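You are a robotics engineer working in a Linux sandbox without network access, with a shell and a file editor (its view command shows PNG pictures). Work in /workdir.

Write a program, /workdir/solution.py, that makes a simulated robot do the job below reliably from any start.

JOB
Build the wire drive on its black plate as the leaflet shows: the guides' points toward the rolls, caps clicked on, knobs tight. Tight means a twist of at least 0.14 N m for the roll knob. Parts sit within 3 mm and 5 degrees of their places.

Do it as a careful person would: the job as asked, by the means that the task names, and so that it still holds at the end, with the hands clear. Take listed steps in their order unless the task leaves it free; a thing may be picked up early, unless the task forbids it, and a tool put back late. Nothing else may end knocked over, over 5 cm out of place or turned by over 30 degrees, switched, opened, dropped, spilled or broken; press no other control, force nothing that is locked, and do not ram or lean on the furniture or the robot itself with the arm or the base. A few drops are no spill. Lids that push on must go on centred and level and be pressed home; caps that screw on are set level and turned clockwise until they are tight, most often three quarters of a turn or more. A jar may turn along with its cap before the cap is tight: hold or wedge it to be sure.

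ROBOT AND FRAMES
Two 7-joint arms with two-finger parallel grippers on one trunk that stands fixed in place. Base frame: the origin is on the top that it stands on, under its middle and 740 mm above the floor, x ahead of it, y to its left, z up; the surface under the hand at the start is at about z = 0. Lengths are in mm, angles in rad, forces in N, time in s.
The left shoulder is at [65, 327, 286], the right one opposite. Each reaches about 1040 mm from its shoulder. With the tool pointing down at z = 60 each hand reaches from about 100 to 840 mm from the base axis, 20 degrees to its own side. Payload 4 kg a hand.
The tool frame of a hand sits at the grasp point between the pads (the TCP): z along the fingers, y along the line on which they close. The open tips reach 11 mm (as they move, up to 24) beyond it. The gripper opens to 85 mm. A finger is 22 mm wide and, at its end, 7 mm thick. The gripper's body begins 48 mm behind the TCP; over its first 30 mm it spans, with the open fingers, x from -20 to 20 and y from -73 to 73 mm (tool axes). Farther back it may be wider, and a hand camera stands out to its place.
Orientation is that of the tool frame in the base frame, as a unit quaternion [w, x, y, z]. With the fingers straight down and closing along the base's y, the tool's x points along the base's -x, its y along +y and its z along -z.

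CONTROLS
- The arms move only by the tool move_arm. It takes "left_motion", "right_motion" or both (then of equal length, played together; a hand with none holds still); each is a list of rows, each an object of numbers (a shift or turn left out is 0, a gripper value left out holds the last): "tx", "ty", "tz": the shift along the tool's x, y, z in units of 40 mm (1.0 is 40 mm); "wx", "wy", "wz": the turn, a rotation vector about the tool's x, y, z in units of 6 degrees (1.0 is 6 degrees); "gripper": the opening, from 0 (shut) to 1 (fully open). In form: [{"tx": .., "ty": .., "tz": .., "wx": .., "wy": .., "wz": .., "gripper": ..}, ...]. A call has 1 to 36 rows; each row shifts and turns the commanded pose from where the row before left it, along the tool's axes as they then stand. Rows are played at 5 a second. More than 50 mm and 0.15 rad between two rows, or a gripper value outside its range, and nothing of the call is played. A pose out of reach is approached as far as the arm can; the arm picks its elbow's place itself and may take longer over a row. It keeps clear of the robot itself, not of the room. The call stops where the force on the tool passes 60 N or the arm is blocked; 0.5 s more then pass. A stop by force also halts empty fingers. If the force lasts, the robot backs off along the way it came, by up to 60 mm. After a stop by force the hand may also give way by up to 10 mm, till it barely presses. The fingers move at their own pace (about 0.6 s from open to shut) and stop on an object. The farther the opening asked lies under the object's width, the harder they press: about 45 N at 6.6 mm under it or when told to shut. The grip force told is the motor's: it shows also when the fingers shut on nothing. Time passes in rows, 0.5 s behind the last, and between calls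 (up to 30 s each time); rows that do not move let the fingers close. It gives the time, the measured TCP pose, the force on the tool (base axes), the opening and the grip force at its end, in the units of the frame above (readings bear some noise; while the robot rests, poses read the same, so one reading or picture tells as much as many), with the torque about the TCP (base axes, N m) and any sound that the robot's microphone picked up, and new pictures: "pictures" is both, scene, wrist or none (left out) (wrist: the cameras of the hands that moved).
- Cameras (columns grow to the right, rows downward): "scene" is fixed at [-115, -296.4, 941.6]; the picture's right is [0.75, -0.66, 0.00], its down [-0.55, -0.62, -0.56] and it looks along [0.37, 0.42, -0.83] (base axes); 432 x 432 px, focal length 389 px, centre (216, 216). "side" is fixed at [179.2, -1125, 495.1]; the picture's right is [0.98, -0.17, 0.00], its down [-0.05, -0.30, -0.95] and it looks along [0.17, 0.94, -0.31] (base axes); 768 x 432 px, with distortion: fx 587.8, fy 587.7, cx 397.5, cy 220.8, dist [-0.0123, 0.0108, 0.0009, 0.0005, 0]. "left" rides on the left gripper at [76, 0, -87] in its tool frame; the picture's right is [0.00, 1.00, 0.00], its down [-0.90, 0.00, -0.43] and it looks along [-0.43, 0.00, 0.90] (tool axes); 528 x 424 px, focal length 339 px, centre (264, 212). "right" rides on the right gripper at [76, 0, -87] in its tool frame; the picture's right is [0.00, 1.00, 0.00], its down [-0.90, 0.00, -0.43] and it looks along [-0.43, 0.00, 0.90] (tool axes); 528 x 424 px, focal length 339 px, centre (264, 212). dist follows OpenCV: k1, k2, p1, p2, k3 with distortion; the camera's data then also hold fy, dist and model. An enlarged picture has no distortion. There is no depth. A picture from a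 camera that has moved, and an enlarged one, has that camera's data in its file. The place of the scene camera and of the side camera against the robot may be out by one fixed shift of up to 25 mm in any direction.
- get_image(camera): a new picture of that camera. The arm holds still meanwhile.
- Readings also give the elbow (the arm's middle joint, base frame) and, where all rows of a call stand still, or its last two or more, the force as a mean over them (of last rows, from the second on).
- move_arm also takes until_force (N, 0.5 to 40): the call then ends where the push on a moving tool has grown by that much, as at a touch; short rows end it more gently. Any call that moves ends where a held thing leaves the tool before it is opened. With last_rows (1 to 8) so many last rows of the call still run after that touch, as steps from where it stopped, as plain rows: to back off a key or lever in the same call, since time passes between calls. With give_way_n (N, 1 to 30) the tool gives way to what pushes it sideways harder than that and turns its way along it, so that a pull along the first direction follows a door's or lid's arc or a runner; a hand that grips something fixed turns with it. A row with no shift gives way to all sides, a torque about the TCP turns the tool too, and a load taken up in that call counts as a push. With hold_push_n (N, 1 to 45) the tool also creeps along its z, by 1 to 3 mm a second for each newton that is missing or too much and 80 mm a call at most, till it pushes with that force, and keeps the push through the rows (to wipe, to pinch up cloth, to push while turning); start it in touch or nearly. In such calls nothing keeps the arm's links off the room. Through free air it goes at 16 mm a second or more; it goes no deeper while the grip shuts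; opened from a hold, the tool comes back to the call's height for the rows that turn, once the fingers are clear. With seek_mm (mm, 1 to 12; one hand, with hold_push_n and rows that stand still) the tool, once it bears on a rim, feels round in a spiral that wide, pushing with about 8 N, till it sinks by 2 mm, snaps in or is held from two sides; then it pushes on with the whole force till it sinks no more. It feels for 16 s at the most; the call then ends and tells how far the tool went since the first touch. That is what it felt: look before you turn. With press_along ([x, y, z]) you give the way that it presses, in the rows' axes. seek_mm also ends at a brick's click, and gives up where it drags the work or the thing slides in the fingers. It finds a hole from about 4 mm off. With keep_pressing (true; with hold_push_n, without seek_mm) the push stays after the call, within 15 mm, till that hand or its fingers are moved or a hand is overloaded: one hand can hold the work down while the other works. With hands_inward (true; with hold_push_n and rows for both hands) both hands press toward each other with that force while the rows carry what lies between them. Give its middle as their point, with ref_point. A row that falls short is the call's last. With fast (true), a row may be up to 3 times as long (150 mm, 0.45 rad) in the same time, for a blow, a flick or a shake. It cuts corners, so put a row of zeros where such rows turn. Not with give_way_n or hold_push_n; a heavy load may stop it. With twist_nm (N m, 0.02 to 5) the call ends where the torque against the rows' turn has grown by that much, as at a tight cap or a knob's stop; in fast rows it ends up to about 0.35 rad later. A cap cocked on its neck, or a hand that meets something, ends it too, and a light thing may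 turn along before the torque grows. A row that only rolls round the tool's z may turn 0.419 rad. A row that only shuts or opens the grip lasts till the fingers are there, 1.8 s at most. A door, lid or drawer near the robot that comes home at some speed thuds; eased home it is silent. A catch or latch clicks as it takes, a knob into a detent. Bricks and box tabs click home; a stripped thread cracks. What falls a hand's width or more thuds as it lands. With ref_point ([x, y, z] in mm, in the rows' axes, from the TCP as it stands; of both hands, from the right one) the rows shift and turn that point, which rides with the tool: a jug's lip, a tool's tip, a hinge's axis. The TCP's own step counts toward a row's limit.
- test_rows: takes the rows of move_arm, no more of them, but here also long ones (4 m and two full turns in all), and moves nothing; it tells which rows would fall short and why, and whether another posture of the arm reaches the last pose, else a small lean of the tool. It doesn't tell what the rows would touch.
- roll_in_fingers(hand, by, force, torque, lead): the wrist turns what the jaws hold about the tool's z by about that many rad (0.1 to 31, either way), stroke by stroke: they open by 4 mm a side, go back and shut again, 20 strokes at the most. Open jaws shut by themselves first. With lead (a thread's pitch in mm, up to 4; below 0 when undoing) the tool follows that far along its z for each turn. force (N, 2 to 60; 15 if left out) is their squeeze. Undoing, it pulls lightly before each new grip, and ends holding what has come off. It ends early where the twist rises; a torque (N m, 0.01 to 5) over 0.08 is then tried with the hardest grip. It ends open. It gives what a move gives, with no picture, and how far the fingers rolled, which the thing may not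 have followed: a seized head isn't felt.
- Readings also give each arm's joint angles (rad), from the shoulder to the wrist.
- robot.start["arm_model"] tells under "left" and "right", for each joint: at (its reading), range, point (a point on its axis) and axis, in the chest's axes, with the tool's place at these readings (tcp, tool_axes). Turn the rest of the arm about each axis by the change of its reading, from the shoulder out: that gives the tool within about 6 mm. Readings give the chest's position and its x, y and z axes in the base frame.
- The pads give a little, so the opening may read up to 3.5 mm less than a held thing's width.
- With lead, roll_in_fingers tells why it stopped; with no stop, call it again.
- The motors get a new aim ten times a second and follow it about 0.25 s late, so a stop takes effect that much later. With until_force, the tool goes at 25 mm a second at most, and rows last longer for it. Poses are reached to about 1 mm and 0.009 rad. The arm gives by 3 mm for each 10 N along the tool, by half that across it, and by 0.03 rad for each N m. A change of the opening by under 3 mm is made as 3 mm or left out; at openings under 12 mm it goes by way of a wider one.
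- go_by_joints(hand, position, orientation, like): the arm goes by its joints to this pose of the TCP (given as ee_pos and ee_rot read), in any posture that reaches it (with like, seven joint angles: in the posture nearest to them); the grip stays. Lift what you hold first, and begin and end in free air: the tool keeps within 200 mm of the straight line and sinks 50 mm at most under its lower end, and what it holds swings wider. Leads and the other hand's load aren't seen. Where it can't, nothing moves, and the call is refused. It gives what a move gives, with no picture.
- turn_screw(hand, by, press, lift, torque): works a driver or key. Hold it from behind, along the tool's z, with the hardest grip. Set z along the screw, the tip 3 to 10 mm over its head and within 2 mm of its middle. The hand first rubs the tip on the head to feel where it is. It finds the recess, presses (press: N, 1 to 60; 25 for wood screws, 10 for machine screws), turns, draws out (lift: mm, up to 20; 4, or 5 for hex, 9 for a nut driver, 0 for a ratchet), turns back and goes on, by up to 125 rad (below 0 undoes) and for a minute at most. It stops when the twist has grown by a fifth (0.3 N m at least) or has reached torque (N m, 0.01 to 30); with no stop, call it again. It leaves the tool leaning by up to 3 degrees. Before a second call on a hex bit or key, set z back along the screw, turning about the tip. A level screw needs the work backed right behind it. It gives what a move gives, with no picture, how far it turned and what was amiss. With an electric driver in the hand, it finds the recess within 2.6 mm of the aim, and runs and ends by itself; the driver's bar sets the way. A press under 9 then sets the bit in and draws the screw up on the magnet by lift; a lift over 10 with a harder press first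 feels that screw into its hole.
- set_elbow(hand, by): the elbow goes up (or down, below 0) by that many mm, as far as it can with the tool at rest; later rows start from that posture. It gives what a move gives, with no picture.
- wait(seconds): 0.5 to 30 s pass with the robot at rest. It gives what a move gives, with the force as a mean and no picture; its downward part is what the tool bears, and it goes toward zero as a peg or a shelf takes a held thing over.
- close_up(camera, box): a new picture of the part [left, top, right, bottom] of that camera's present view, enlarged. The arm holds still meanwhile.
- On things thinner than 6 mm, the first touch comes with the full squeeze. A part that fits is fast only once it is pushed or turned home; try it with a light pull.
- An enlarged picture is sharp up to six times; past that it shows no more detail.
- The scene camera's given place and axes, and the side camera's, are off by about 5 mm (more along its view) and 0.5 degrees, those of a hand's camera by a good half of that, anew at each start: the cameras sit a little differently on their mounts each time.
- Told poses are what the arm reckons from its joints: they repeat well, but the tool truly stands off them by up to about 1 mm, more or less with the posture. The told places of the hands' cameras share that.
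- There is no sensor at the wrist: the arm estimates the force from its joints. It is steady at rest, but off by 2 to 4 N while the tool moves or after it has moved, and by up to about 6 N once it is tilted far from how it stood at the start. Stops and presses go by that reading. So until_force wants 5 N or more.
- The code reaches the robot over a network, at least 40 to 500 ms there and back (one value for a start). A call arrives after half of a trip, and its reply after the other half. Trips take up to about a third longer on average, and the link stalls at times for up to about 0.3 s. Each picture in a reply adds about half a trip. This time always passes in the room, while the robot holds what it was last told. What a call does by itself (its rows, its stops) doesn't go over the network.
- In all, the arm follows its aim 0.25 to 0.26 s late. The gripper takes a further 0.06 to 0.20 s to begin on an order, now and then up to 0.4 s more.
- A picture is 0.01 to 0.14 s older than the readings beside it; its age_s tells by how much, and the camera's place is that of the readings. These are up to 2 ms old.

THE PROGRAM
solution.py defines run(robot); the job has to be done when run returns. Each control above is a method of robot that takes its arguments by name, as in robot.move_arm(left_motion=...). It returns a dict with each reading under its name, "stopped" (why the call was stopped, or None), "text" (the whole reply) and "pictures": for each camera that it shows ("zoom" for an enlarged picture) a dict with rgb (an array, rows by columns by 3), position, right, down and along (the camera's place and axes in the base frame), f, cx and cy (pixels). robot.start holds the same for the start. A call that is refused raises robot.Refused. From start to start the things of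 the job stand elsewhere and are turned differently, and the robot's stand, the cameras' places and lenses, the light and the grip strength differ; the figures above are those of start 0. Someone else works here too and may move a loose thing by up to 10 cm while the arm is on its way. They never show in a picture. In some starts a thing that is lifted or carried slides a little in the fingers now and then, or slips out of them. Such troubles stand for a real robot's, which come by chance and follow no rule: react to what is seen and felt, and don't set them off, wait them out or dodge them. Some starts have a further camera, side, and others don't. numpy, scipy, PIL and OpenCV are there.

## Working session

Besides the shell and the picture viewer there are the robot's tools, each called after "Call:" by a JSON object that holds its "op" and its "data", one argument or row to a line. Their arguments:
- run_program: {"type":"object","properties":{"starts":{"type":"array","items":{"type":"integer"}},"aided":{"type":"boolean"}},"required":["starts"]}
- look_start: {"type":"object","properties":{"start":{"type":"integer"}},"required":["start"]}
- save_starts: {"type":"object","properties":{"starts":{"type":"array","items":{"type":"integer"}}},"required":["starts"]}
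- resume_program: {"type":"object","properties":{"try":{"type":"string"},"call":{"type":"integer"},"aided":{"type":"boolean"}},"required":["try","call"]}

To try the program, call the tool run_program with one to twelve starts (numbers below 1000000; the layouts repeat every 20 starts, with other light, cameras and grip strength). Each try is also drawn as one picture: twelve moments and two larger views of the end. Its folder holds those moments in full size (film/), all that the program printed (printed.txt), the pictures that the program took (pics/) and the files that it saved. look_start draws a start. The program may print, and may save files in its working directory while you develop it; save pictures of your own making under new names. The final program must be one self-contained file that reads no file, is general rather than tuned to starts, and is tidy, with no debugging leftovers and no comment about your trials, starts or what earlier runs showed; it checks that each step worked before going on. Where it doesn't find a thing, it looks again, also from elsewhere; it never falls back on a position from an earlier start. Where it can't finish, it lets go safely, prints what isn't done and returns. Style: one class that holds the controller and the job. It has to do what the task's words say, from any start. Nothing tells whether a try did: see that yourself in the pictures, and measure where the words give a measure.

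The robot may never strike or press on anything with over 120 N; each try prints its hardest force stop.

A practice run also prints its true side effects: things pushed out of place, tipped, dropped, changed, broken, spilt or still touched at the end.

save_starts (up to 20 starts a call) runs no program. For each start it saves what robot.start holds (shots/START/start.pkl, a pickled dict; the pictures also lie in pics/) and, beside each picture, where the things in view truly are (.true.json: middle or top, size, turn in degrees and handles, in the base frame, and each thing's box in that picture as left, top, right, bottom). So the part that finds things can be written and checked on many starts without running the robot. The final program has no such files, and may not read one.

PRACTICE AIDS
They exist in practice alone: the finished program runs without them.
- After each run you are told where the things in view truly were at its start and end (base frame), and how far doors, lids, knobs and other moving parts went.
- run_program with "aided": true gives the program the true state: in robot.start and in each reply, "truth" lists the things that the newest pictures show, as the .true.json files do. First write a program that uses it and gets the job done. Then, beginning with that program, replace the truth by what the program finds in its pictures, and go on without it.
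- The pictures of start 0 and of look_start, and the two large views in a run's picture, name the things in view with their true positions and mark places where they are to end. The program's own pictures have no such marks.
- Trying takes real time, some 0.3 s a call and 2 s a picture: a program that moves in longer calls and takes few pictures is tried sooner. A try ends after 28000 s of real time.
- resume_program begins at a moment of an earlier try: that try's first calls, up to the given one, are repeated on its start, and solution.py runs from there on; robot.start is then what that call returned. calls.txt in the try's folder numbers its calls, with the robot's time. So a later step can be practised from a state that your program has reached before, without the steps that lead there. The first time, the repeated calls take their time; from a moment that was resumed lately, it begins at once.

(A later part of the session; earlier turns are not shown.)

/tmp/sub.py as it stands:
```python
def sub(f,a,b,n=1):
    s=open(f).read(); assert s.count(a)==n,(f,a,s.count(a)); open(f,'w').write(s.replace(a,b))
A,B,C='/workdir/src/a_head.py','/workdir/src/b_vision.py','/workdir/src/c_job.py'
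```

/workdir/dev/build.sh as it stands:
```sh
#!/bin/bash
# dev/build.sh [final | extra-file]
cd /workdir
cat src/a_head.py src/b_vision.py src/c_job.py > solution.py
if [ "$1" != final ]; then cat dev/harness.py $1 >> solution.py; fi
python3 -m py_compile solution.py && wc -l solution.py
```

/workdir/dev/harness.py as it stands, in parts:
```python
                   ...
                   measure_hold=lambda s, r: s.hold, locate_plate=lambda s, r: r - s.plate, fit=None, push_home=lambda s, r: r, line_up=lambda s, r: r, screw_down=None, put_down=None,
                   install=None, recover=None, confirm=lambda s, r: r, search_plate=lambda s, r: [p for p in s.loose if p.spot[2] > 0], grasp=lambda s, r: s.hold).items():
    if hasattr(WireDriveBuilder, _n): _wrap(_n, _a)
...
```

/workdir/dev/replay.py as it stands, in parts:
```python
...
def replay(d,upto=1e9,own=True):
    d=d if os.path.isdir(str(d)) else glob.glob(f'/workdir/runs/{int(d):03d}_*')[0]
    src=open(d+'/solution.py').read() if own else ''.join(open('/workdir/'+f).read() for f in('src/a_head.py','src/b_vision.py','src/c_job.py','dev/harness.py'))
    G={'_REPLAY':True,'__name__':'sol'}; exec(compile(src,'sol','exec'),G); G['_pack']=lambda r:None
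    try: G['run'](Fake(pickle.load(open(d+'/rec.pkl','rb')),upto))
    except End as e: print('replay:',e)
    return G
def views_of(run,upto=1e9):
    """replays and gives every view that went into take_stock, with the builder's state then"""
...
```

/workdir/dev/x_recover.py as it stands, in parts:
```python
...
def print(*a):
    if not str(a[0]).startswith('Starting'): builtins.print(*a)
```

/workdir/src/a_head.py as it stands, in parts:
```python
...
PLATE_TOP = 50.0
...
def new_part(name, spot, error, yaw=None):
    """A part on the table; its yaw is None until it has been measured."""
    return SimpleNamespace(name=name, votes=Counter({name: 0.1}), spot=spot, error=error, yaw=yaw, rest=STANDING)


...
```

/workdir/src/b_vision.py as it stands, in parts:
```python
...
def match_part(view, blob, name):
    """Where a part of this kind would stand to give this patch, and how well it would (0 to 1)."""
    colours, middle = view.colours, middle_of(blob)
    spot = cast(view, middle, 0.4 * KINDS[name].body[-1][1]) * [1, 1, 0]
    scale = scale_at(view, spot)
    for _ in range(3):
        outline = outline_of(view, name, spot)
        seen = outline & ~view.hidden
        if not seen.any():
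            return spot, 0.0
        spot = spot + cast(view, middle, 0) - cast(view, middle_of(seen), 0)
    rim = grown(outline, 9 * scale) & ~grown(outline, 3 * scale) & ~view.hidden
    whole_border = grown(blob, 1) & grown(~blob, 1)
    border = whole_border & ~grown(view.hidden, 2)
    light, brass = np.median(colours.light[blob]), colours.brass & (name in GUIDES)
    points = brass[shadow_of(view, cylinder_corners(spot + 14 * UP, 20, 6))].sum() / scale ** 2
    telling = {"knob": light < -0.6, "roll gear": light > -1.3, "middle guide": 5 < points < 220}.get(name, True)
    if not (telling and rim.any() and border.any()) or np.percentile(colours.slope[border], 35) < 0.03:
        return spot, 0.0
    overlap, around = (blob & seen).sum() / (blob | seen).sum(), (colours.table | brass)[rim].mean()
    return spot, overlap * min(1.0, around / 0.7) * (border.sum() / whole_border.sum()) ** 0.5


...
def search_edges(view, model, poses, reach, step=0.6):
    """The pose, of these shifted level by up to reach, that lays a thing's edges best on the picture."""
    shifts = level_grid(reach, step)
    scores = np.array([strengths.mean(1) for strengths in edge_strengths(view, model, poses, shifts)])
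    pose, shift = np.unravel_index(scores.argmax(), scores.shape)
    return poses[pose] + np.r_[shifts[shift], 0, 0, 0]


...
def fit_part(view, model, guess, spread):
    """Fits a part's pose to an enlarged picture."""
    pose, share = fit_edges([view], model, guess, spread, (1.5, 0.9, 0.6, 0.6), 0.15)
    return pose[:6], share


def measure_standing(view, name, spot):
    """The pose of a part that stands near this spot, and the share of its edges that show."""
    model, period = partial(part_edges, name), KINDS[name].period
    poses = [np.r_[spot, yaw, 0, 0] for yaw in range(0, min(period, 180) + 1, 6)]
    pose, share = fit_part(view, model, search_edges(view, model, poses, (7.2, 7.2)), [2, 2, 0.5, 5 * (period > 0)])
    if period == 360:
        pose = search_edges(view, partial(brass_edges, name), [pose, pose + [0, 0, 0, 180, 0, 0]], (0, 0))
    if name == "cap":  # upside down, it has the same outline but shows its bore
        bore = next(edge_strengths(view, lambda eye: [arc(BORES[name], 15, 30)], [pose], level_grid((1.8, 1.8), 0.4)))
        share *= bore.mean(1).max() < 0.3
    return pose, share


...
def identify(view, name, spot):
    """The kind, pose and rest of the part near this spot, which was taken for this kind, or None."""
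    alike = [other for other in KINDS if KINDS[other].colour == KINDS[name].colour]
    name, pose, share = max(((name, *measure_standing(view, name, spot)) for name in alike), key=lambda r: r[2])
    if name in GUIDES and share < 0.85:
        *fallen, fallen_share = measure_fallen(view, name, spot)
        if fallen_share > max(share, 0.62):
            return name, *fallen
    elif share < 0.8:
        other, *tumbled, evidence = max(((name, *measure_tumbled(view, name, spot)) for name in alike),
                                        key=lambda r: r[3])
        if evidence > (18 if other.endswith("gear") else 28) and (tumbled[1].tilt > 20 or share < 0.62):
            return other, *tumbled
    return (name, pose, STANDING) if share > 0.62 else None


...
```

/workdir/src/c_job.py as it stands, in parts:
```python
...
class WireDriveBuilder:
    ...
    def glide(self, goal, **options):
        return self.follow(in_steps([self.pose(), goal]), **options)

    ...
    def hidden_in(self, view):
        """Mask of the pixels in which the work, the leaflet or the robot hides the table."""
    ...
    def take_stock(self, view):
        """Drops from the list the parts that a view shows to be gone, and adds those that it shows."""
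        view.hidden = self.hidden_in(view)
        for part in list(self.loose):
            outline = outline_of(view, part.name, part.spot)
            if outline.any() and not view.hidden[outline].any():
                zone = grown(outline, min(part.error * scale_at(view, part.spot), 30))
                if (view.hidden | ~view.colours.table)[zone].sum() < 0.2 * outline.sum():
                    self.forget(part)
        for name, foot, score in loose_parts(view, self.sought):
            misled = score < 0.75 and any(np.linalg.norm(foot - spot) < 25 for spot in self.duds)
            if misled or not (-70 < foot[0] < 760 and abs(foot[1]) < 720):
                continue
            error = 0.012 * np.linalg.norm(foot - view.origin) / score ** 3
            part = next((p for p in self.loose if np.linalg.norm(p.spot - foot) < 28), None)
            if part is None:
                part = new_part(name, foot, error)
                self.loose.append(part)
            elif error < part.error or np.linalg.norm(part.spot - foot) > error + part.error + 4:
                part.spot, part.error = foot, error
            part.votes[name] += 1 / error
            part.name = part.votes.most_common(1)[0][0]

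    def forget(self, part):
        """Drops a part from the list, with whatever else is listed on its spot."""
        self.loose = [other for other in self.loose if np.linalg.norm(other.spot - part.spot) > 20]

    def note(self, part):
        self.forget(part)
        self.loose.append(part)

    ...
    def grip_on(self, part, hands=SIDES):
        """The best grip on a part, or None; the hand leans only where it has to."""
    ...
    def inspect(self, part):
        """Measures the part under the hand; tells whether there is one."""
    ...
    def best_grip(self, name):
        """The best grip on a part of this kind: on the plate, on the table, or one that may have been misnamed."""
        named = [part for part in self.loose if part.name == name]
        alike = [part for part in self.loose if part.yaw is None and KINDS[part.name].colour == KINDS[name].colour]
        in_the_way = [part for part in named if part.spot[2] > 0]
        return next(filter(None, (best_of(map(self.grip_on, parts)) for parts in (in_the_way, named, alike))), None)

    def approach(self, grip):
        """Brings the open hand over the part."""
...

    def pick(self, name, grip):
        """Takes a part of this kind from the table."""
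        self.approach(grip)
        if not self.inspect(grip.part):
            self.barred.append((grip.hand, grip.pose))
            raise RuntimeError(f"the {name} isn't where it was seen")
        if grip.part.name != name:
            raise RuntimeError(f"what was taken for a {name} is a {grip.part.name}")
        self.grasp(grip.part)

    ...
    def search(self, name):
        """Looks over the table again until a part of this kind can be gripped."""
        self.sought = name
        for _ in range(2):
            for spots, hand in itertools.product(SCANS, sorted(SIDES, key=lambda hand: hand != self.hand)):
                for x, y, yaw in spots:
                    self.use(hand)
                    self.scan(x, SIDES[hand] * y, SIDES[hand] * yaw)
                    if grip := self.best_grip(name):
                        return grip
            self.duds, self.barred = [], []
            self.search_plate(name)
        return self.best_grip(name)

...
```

```bash
cat /tmp/bash_jobs.1000/4b1b40becc93/stdout /tmp/bash_jobs.1000/4b1b40becc93/stderr
```

```text
021 6 277 mid 1.00 0.67 0.55 T H | 024 64 299 out 0.84 0.91 0.81 T H | 032 4 302 out 0.84 0.91 0.81 T  | 025 77 337 out 0.86 0.82 0.72 T H | 024 70 251 inl 0.54 0.68 0.59 T H | 024 67 322 out 0.90 0.91 0.83 T H | 021 4 83 out 0.84 0.94 0.92 T  | 026 4 285 out 0.84 0.90 0.89 T H | 020 0 153 inl 0.67 0.56 0.62 T H | 021 6 196 mid 0.34 0.26 0.40 -  | 021 6 166 mid 0.55 0.45 0.59 T  | 032 2 311 mid 0.53 0.60 0.81 - H | 032 6 616 mid 0.29 0.19 0.41 -  | 020 0 833 mid 0.09 0.14 0.40 -  | 031 11 478 out 0.74 0.70 0.98 T H | 021 6 179 mid 0.62 0.44 0.71 T H | 031 13 595 out 0.78 0.71 1.00 T H | 020 0 593 mid 0.09 0.06 0.35 -  | 030 14 413 inl 0.78 0.56 0.89 T H | 020 2 186 inl 0.55 0.46 0.81 T H | 020 0 713 mid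 0.09 0.14 0.49 -  | 020 2 342 out 0.66 0.60 0.95 T H | 031 13 577 out 0.70 0.60 0.95 T H | 021 1 262 out 0.33 0.43 0.81 T H | 020 0 953 mid 0.10 0.12 0.51 -  | 030 14 377 inl 0.62 0.42 0.82 T H | 020 3 126 inl 0.26 0.20 0.61 -  | 026 8 290 out 0.40 0.29 0.69 T H | 020 1 290 out 0.61 0.56 0.98 T H | 020 0 135 inl 0.62 0.55 0.97 T H | 030 14 398 inl 0.72 0.53 0.95 T  | 021 5 247 out 0.55 0.56 1.00 T H | 020 0 353 mid 0.07 0.11 0.54 -  | 021 6 130 inl 0.57 0.43 0.86 T H | 020 0 1193 mid 0.09 0.10 0.54 -  | 020 0 473 mid 0.09 0.05 0.49 -  | 031 14 402 inl 0.64 0.53 0.99 T H | 020 3 196 inl 0.29 0.22 0.68 T  | 021 1 209 mid 0.68 0.42 0.89 T H | 021 6 243 mid 0.53 0.38 0.84 T H | 021 1 151 inl 0.40 0.39 0.86 T H | 031 12 1069 mid 0.65 0.41 0.89 T H | 021 6 260 mid 0.42 0.28 0.76 T H | 020 0 1320 out 0.53 0.49 0.98 T H | 020 0 233 mid 0.09 0.04 0.54 -  | 021 0 216 out 0.50 0.49 0.99 T  | 021 6 297 out 0.32 0.44 0.95 T H | 021 0 229 out 0.50 0.42 0.94 T H | 031 12 1052 mid 0.62 0.40 0.93 T H | 020 0 1073 mid 0.09 0.04 0.57 -  | 032 6 657 mid 0.51 0.43 0.97 T H | 021 1 134 inl 0.57 0.45 0.98 T H | 021 5 211 mid 0.38 0.46 1.00 T H | 020 0 1313 mid 0.09 0.06 0.64 -  | 021 5 131 inl 0.42 0.30 0.89 T H | 021 4 126 inl 0.38 0.35 0.96 T H | 021 4 166 mid 0.37 0.37 1.00 T H | 021 4 202 out 0.33 0.30 0.94 T H | 021 0 137 inl 0.31 0.30 0.96 T H | 021 1 191 mid 0.38 0.34 0.99 T H | 021 7 131 inl 0.32 0.27 0.94 T H | 020 1 131 inl 0.29 0.23 0.89 T H | 031 12 995 inl 0.39 0.27 0.97 T H | 021 0 177 mid 0.34 0.27 0.99 T H | 
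real	14m35.130s
user	28m8.888s
sys	0m0.690s
```

```bash
cd /workdir && cat dev/replay.py; awk '$1>=297' runs/032_start8/log.txt | grep -v '> \|fit_edges\|TRAVEL' | cut -c1-420 | head -12
```

```text
"""python -i / exec: replay(run_dir) runs the present source against recorded replies"""
import sys,pickle,json,time,glob,os; sys.path.insert(0,'/workdir/dev')
import cv2, numpy as np
class End(BaseException): pass
class Refused(Exception): pass
def unpack(rep):
    rep=dict(rep); rep['pictures']={k:{**p,'rgb':cv2.imdecode(p['rgb'],1)} for k,p in rep['pictures'].items()}; return rep
class Fake:
    Refused=Refused
    def __init__(s,rec,upto): s.rec=rec; s.i=0; s.upto=upto; s.start=unpack(rec[0][2])
    def __getattr__(s,name):
        def call(**kw):
            s.i+=1
            if s.i>=len(s.rec) or s.i>s.upto: raise End('end')
            n,k,rep=s.rec[s.i]
            if n!=name or set(k)!=set(kw): raise End(f'diverged at {s.i}: {n} {list(k)} vs {name} {list(kw)}')
            if isinstance(rep,str): raise Refused(rep)
            return unpack(rep)
        return call
def replay(d,upto=1e9,own=True):
    d=d if os.path.isdir(str(d)) else glob.glob(f'/workdir/runs/{int(d):03d}_*')[0]
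    src=open(d+'/solution.py').read() if own else ''.join(open('/workdir/'+f).read() for f in('src/a_head.py','src/b_vision.py','src/c_job.py','dev/harness.py'))
    G={'_REPLAY':True,'__name__':'sol'}; exec(compile(src,'sol','exec'),G); G['_pack']=lambda r:None
    try: G['run'](Fake(pickle.load(open(d+'/rec.pkl','rb')),upto))
    except End as e: print('replay:',e)
    return G
def views_of(run,upto=1e9):
    """replays and gives every view that went into take_stock, with the builder's state then"""
    d=run if os.path.isdir(str(run)) else glob.glob(f'/workdir/runs/{int(run):03d}_*')[0]
    G={'_REPLAY':True,'__name__':'sol'}; exec(compile(open(d+'/solution.py').read(),'sol','exec'),G); G['_pack']=lambda r:None
    out=[]; C=G['WireDriveBuilder']; f=C.take_stock
    def g(self,view):
        f(self,view); out.append(dict(n=G['_ST']['n'],view={k:v for k,v in vars(view).items() if k not in('colours','hidden')},plate=self.plate.copy(),leaflet=self.leaflet.copy(),built=len(self.built),held=self.hold is not None,hand=self.hand,cal=bool(self.mount[self.hand].any())))
    C.take_stock=g
    import io,contextlib
    with contextlib.redirect_stdout(io.StringIO()):
        try: G['run'](Fake(pickle.load(open(d+'/rec.pkl','rb')),upto))
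        except End: pass
    return out,G
def fits_of(d,upto=1e9):
    import io,contextlib
    d=d if os.path.isdir(str(d)) else '/workdir/runs/'+d
    with contextlib.redirect_stdout(io.StringIO()): G=replay(d,upto)
    out=[]
    for f in G['_FITS']:
        f=dict(f); f['views']=[{k:v for k,v in vars(x).items() if k not in('colours','hidden')} for x in f['views']]; out.append(f)
    return out
if __name__=='__main__':
    for d in sys.argv[1:]: pickle.dump([f for f in fits_of(d)],open(f'/workdir/data/fits_{d}.pkl','wb'))
 297  640.6       = True
 297  640.6 INSTALL right grooved roll
 297  640.6   SEARCH grooved roll
 355  773.9     SEARCH_PLATE grooved roll
 366  791.6       = [<knob [451.1  61.5]>]
 424  937.8     SEARCH_PLATE grooved roll
 435  955.9       = [<knob [451.1  61.5]>]
```

```bash
cd /workdir && cat > /tmp/d1.py <<'E'
import sys; sys.path.insert(0,'/workdir/dev')
import replay,numpy as np
V,G=replay.views_of('/workdir/runs/032_start8',upto=322)
from types import SimpleNamespace
b=G['_B']; print([G['_fmt'](p) for p in b.loose], b.leaflet, b.duds)
for v in V:
    if v['n']<266: continue
    w=SimpleNamespace(**v['view']); w.colours=G['colour_masks'](w); w.hidden=b.hidden_in(w)
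    px=G['project'](w,np.array([521,16,7.]))
    if not(0<px[0]<528 and 0<px[1]<424): continue
    for blob in G['blobs'](w.colours.green&~w.hidden):
        if np.linalg.norm(G['middle_of'](blob)-px)<30:
            s=G['scale_at'](w,np.array([521,16,7.])); print(v['n'],G['match_part'](w,blob,'grooved roll'),G['stands_out'](w,blob,s),[x for x in G['loose_parts'](w,'grooved roll') if np.linalg.norm(x[1]-[521,16,0])<60])
p=G['new_part']('grooved roll',np.array([521,16,0.]),1); b.loose=[q for q in b.loose if np.linalg.norm(q.spot-p.spot)>15]; print(G['_fmt'](b.grip_on(p)))
E
python3 /tmp/d1.py 2>&1 | tail -20 | cut -c1-330
```

```text
['<middle guide [305.1 251.8]>', '<knob [485.1 140.3]>', '<outlet guide [158.1 391.5]>', '<inlet guide [321.2 313. ]>', '<cap [521.8  14.9]>', '<roll gear [448.  708.7]>', '<cap [391.1 -99.3]>', '<cap [ 345.4 -348.3]>', '<knob [ 426.8 -356.8]>', '<knob [451.1  61.5]>', '<knob [448.1 124.6]>', '<cap [516.6  48.3]>'] [555.  115.  
266 (array([522.99,  15.76,   0.  ]), np.float64(0.8992583436341162)) True [('grooved roll', array([522.99,  15.76,   0.  ]), np.float64(0.8992583436341162)), ('cap', array([517.92,  49.04,   0.  ]), np.float64(0.8686746987951808))]
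270 (array([521.73,  15.39,   0.  ]), np.float64(0.857447487346085)) True [('grooved roll', array([521.73,  15.39,   0.  ]), np.float64(0.857447487346085)), ('cap', array([517.35,  48.66,   0.  ]), np.float64(0.729516751500247))]
274 (array([521.84,  14.91,   0.  ]), np.float64(0.9041584158415842)) True [('grooved roll', array([521.84,  14.91,   0.  ]), np.float64(0.9041584158415842)), ('cap', array([516.6 ,  48.35,   0.  ]), np.float64(0.8892988929889298))]
304 (array([519.06,  17.  ,   0.  ]), np.float64(0.6584034295803648)) True [('grooved roll', array([516.03,   7.85,   0.  ]), np.float64(0.6584034295803648))]
307 (array([521.08,  16.4 ,   0.  ]), np.float64(0.9049382716049382)) True [('grooved roll', array([521.08,  16.4 ,   0.  ]), np.float64(0.9049382716049382)), ('cap', array([516.2 ,  49.09,   0.  ]), np.float64(0.8655256723716381))]
310 (array([520.09,  16.04,   0.  ]), np.float64(0.8966630785791173)) True [('grooved roll', array([520.09,  16.04,   0.  ]), np.float64(0.8966630785791173)), ('cap', array([515.26,  49.34,   0.  ]), np.float64(0.8203125))]
317 (array([522.63,   9.38,   0.  ]), np.float64(0.7590853015675882)) True [('cap', array([516.1 ,  45.98,   0.  ]), np.float64(0.8803738317757009)), ('grooved roll', array([522.63,   9.38,   0.  ]), np.float64(0.7590853015675882))]
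320 (array([520.52,  15.43,   0.  ]), np.float64(0.9135200974421437)) True [('grooved roll', array([520.52,  15.43,   0.  ]), np.float64(0.9135200974421437)), ('cap', array([515.54,  48.31,   0.  ]), np.float64(0.8720379146919431))]
G(23.4,<grooved roll [521.  16.]>,left,P(521.0,16.0,25.4,y120.0,l0.0),40,50)
```

```bash
cd /workdir && python3 - <<'E'
exec(open('/tmp/sub.py').read())
sub(B,"""        pose = search_edges(view, partial(brass_edges, name), [pose, pose + [0, 0, 0, 180, 0, 0]], (0, 0))
""","""        pose = search_edges(view, partial(brass_edges, name), [pose, pose + [0, 0, 0, 180, 0, 0]], (0, 0))
        share = max(share, fit_part(view, partial(whole_edges, name), pose, [2, 2, 0.5, 5])[1])
""")
sub(B,"if fallen_share > max(share, 0.62):","if fallen_share > max(share + 0.08, 0.62):")
sub(B,'(18 if other.endswith("gear") else 28)','(14 if other.endswith("gear") else 28)')
sub(C,"if part.spot[2] > 0]","if part.spot[2] > PLATE_TOP / 2]")
s=open(C).read()
a=s.index("    def pick(self, name, grip):"); b=s.index("        self.forget(part)\n        if not self.glide(grip.pose, until_force=12)")
s=s[:a]+'''    def pick(self, name, plan):
        """Takes a part of this kind after a close look; if that is in vain, the next look is from another side."""
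        self.approach(plan)
        part = plan.part
        if not self.inspect(part):
            self.barred.append((plan.hand, plan.pose))
            raise RuntimeError(f"the {name} isn't where it was seen")
        if part.name != name:
            raise RuntimeError(f"what was taken for a {name} is a {part.name}")
        grip = (not part.rest.tilt and self.grip_on(part, [self.hand])) or self.grip_on(part)
        if grip is None:
            self.barred.append((plan.hand, plan.pose))
            self.note(new_part(name, part.spot, 6.0))
            raise RuntimeError(f"there is no room round the {name}")
        self.grasp(grip)

    def grasp(self, grip):
        """Grips a part that has been measured, and lifts it."""
        part = grip.part
        self.approach(grip)
'''+s[b:]
open(C,'w').write(s)
sub(C,"""        for _ in range(3):
            with suppress(RuntimeError):
                self.grasp(part)
""","""        for _ in range(3):
            if grip := self.grip_on(part, [self.hand]):
                with suppress(RuntimeError):
                    self.grasp(grip)
""")
sub(C,"""            self.duds, self.barred = [], []
""","""            self.loose, self.duds, self.barred = [], [], []
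""")
sub(C,'"""Looks over the table again until a part of this kind can be gripped."""','"""Looks over the table again, the second time afresh, until a part of this kind can be gripped."""')
sub('/workdir/dev/harness.py',"if p.spot[2] > 0]","if p.spot[2] > 9]")
E
dev/build.sh; awk 'length>120{print FILENAME": "FNR}' src/*.py
```

```text
1654 solution.py
```

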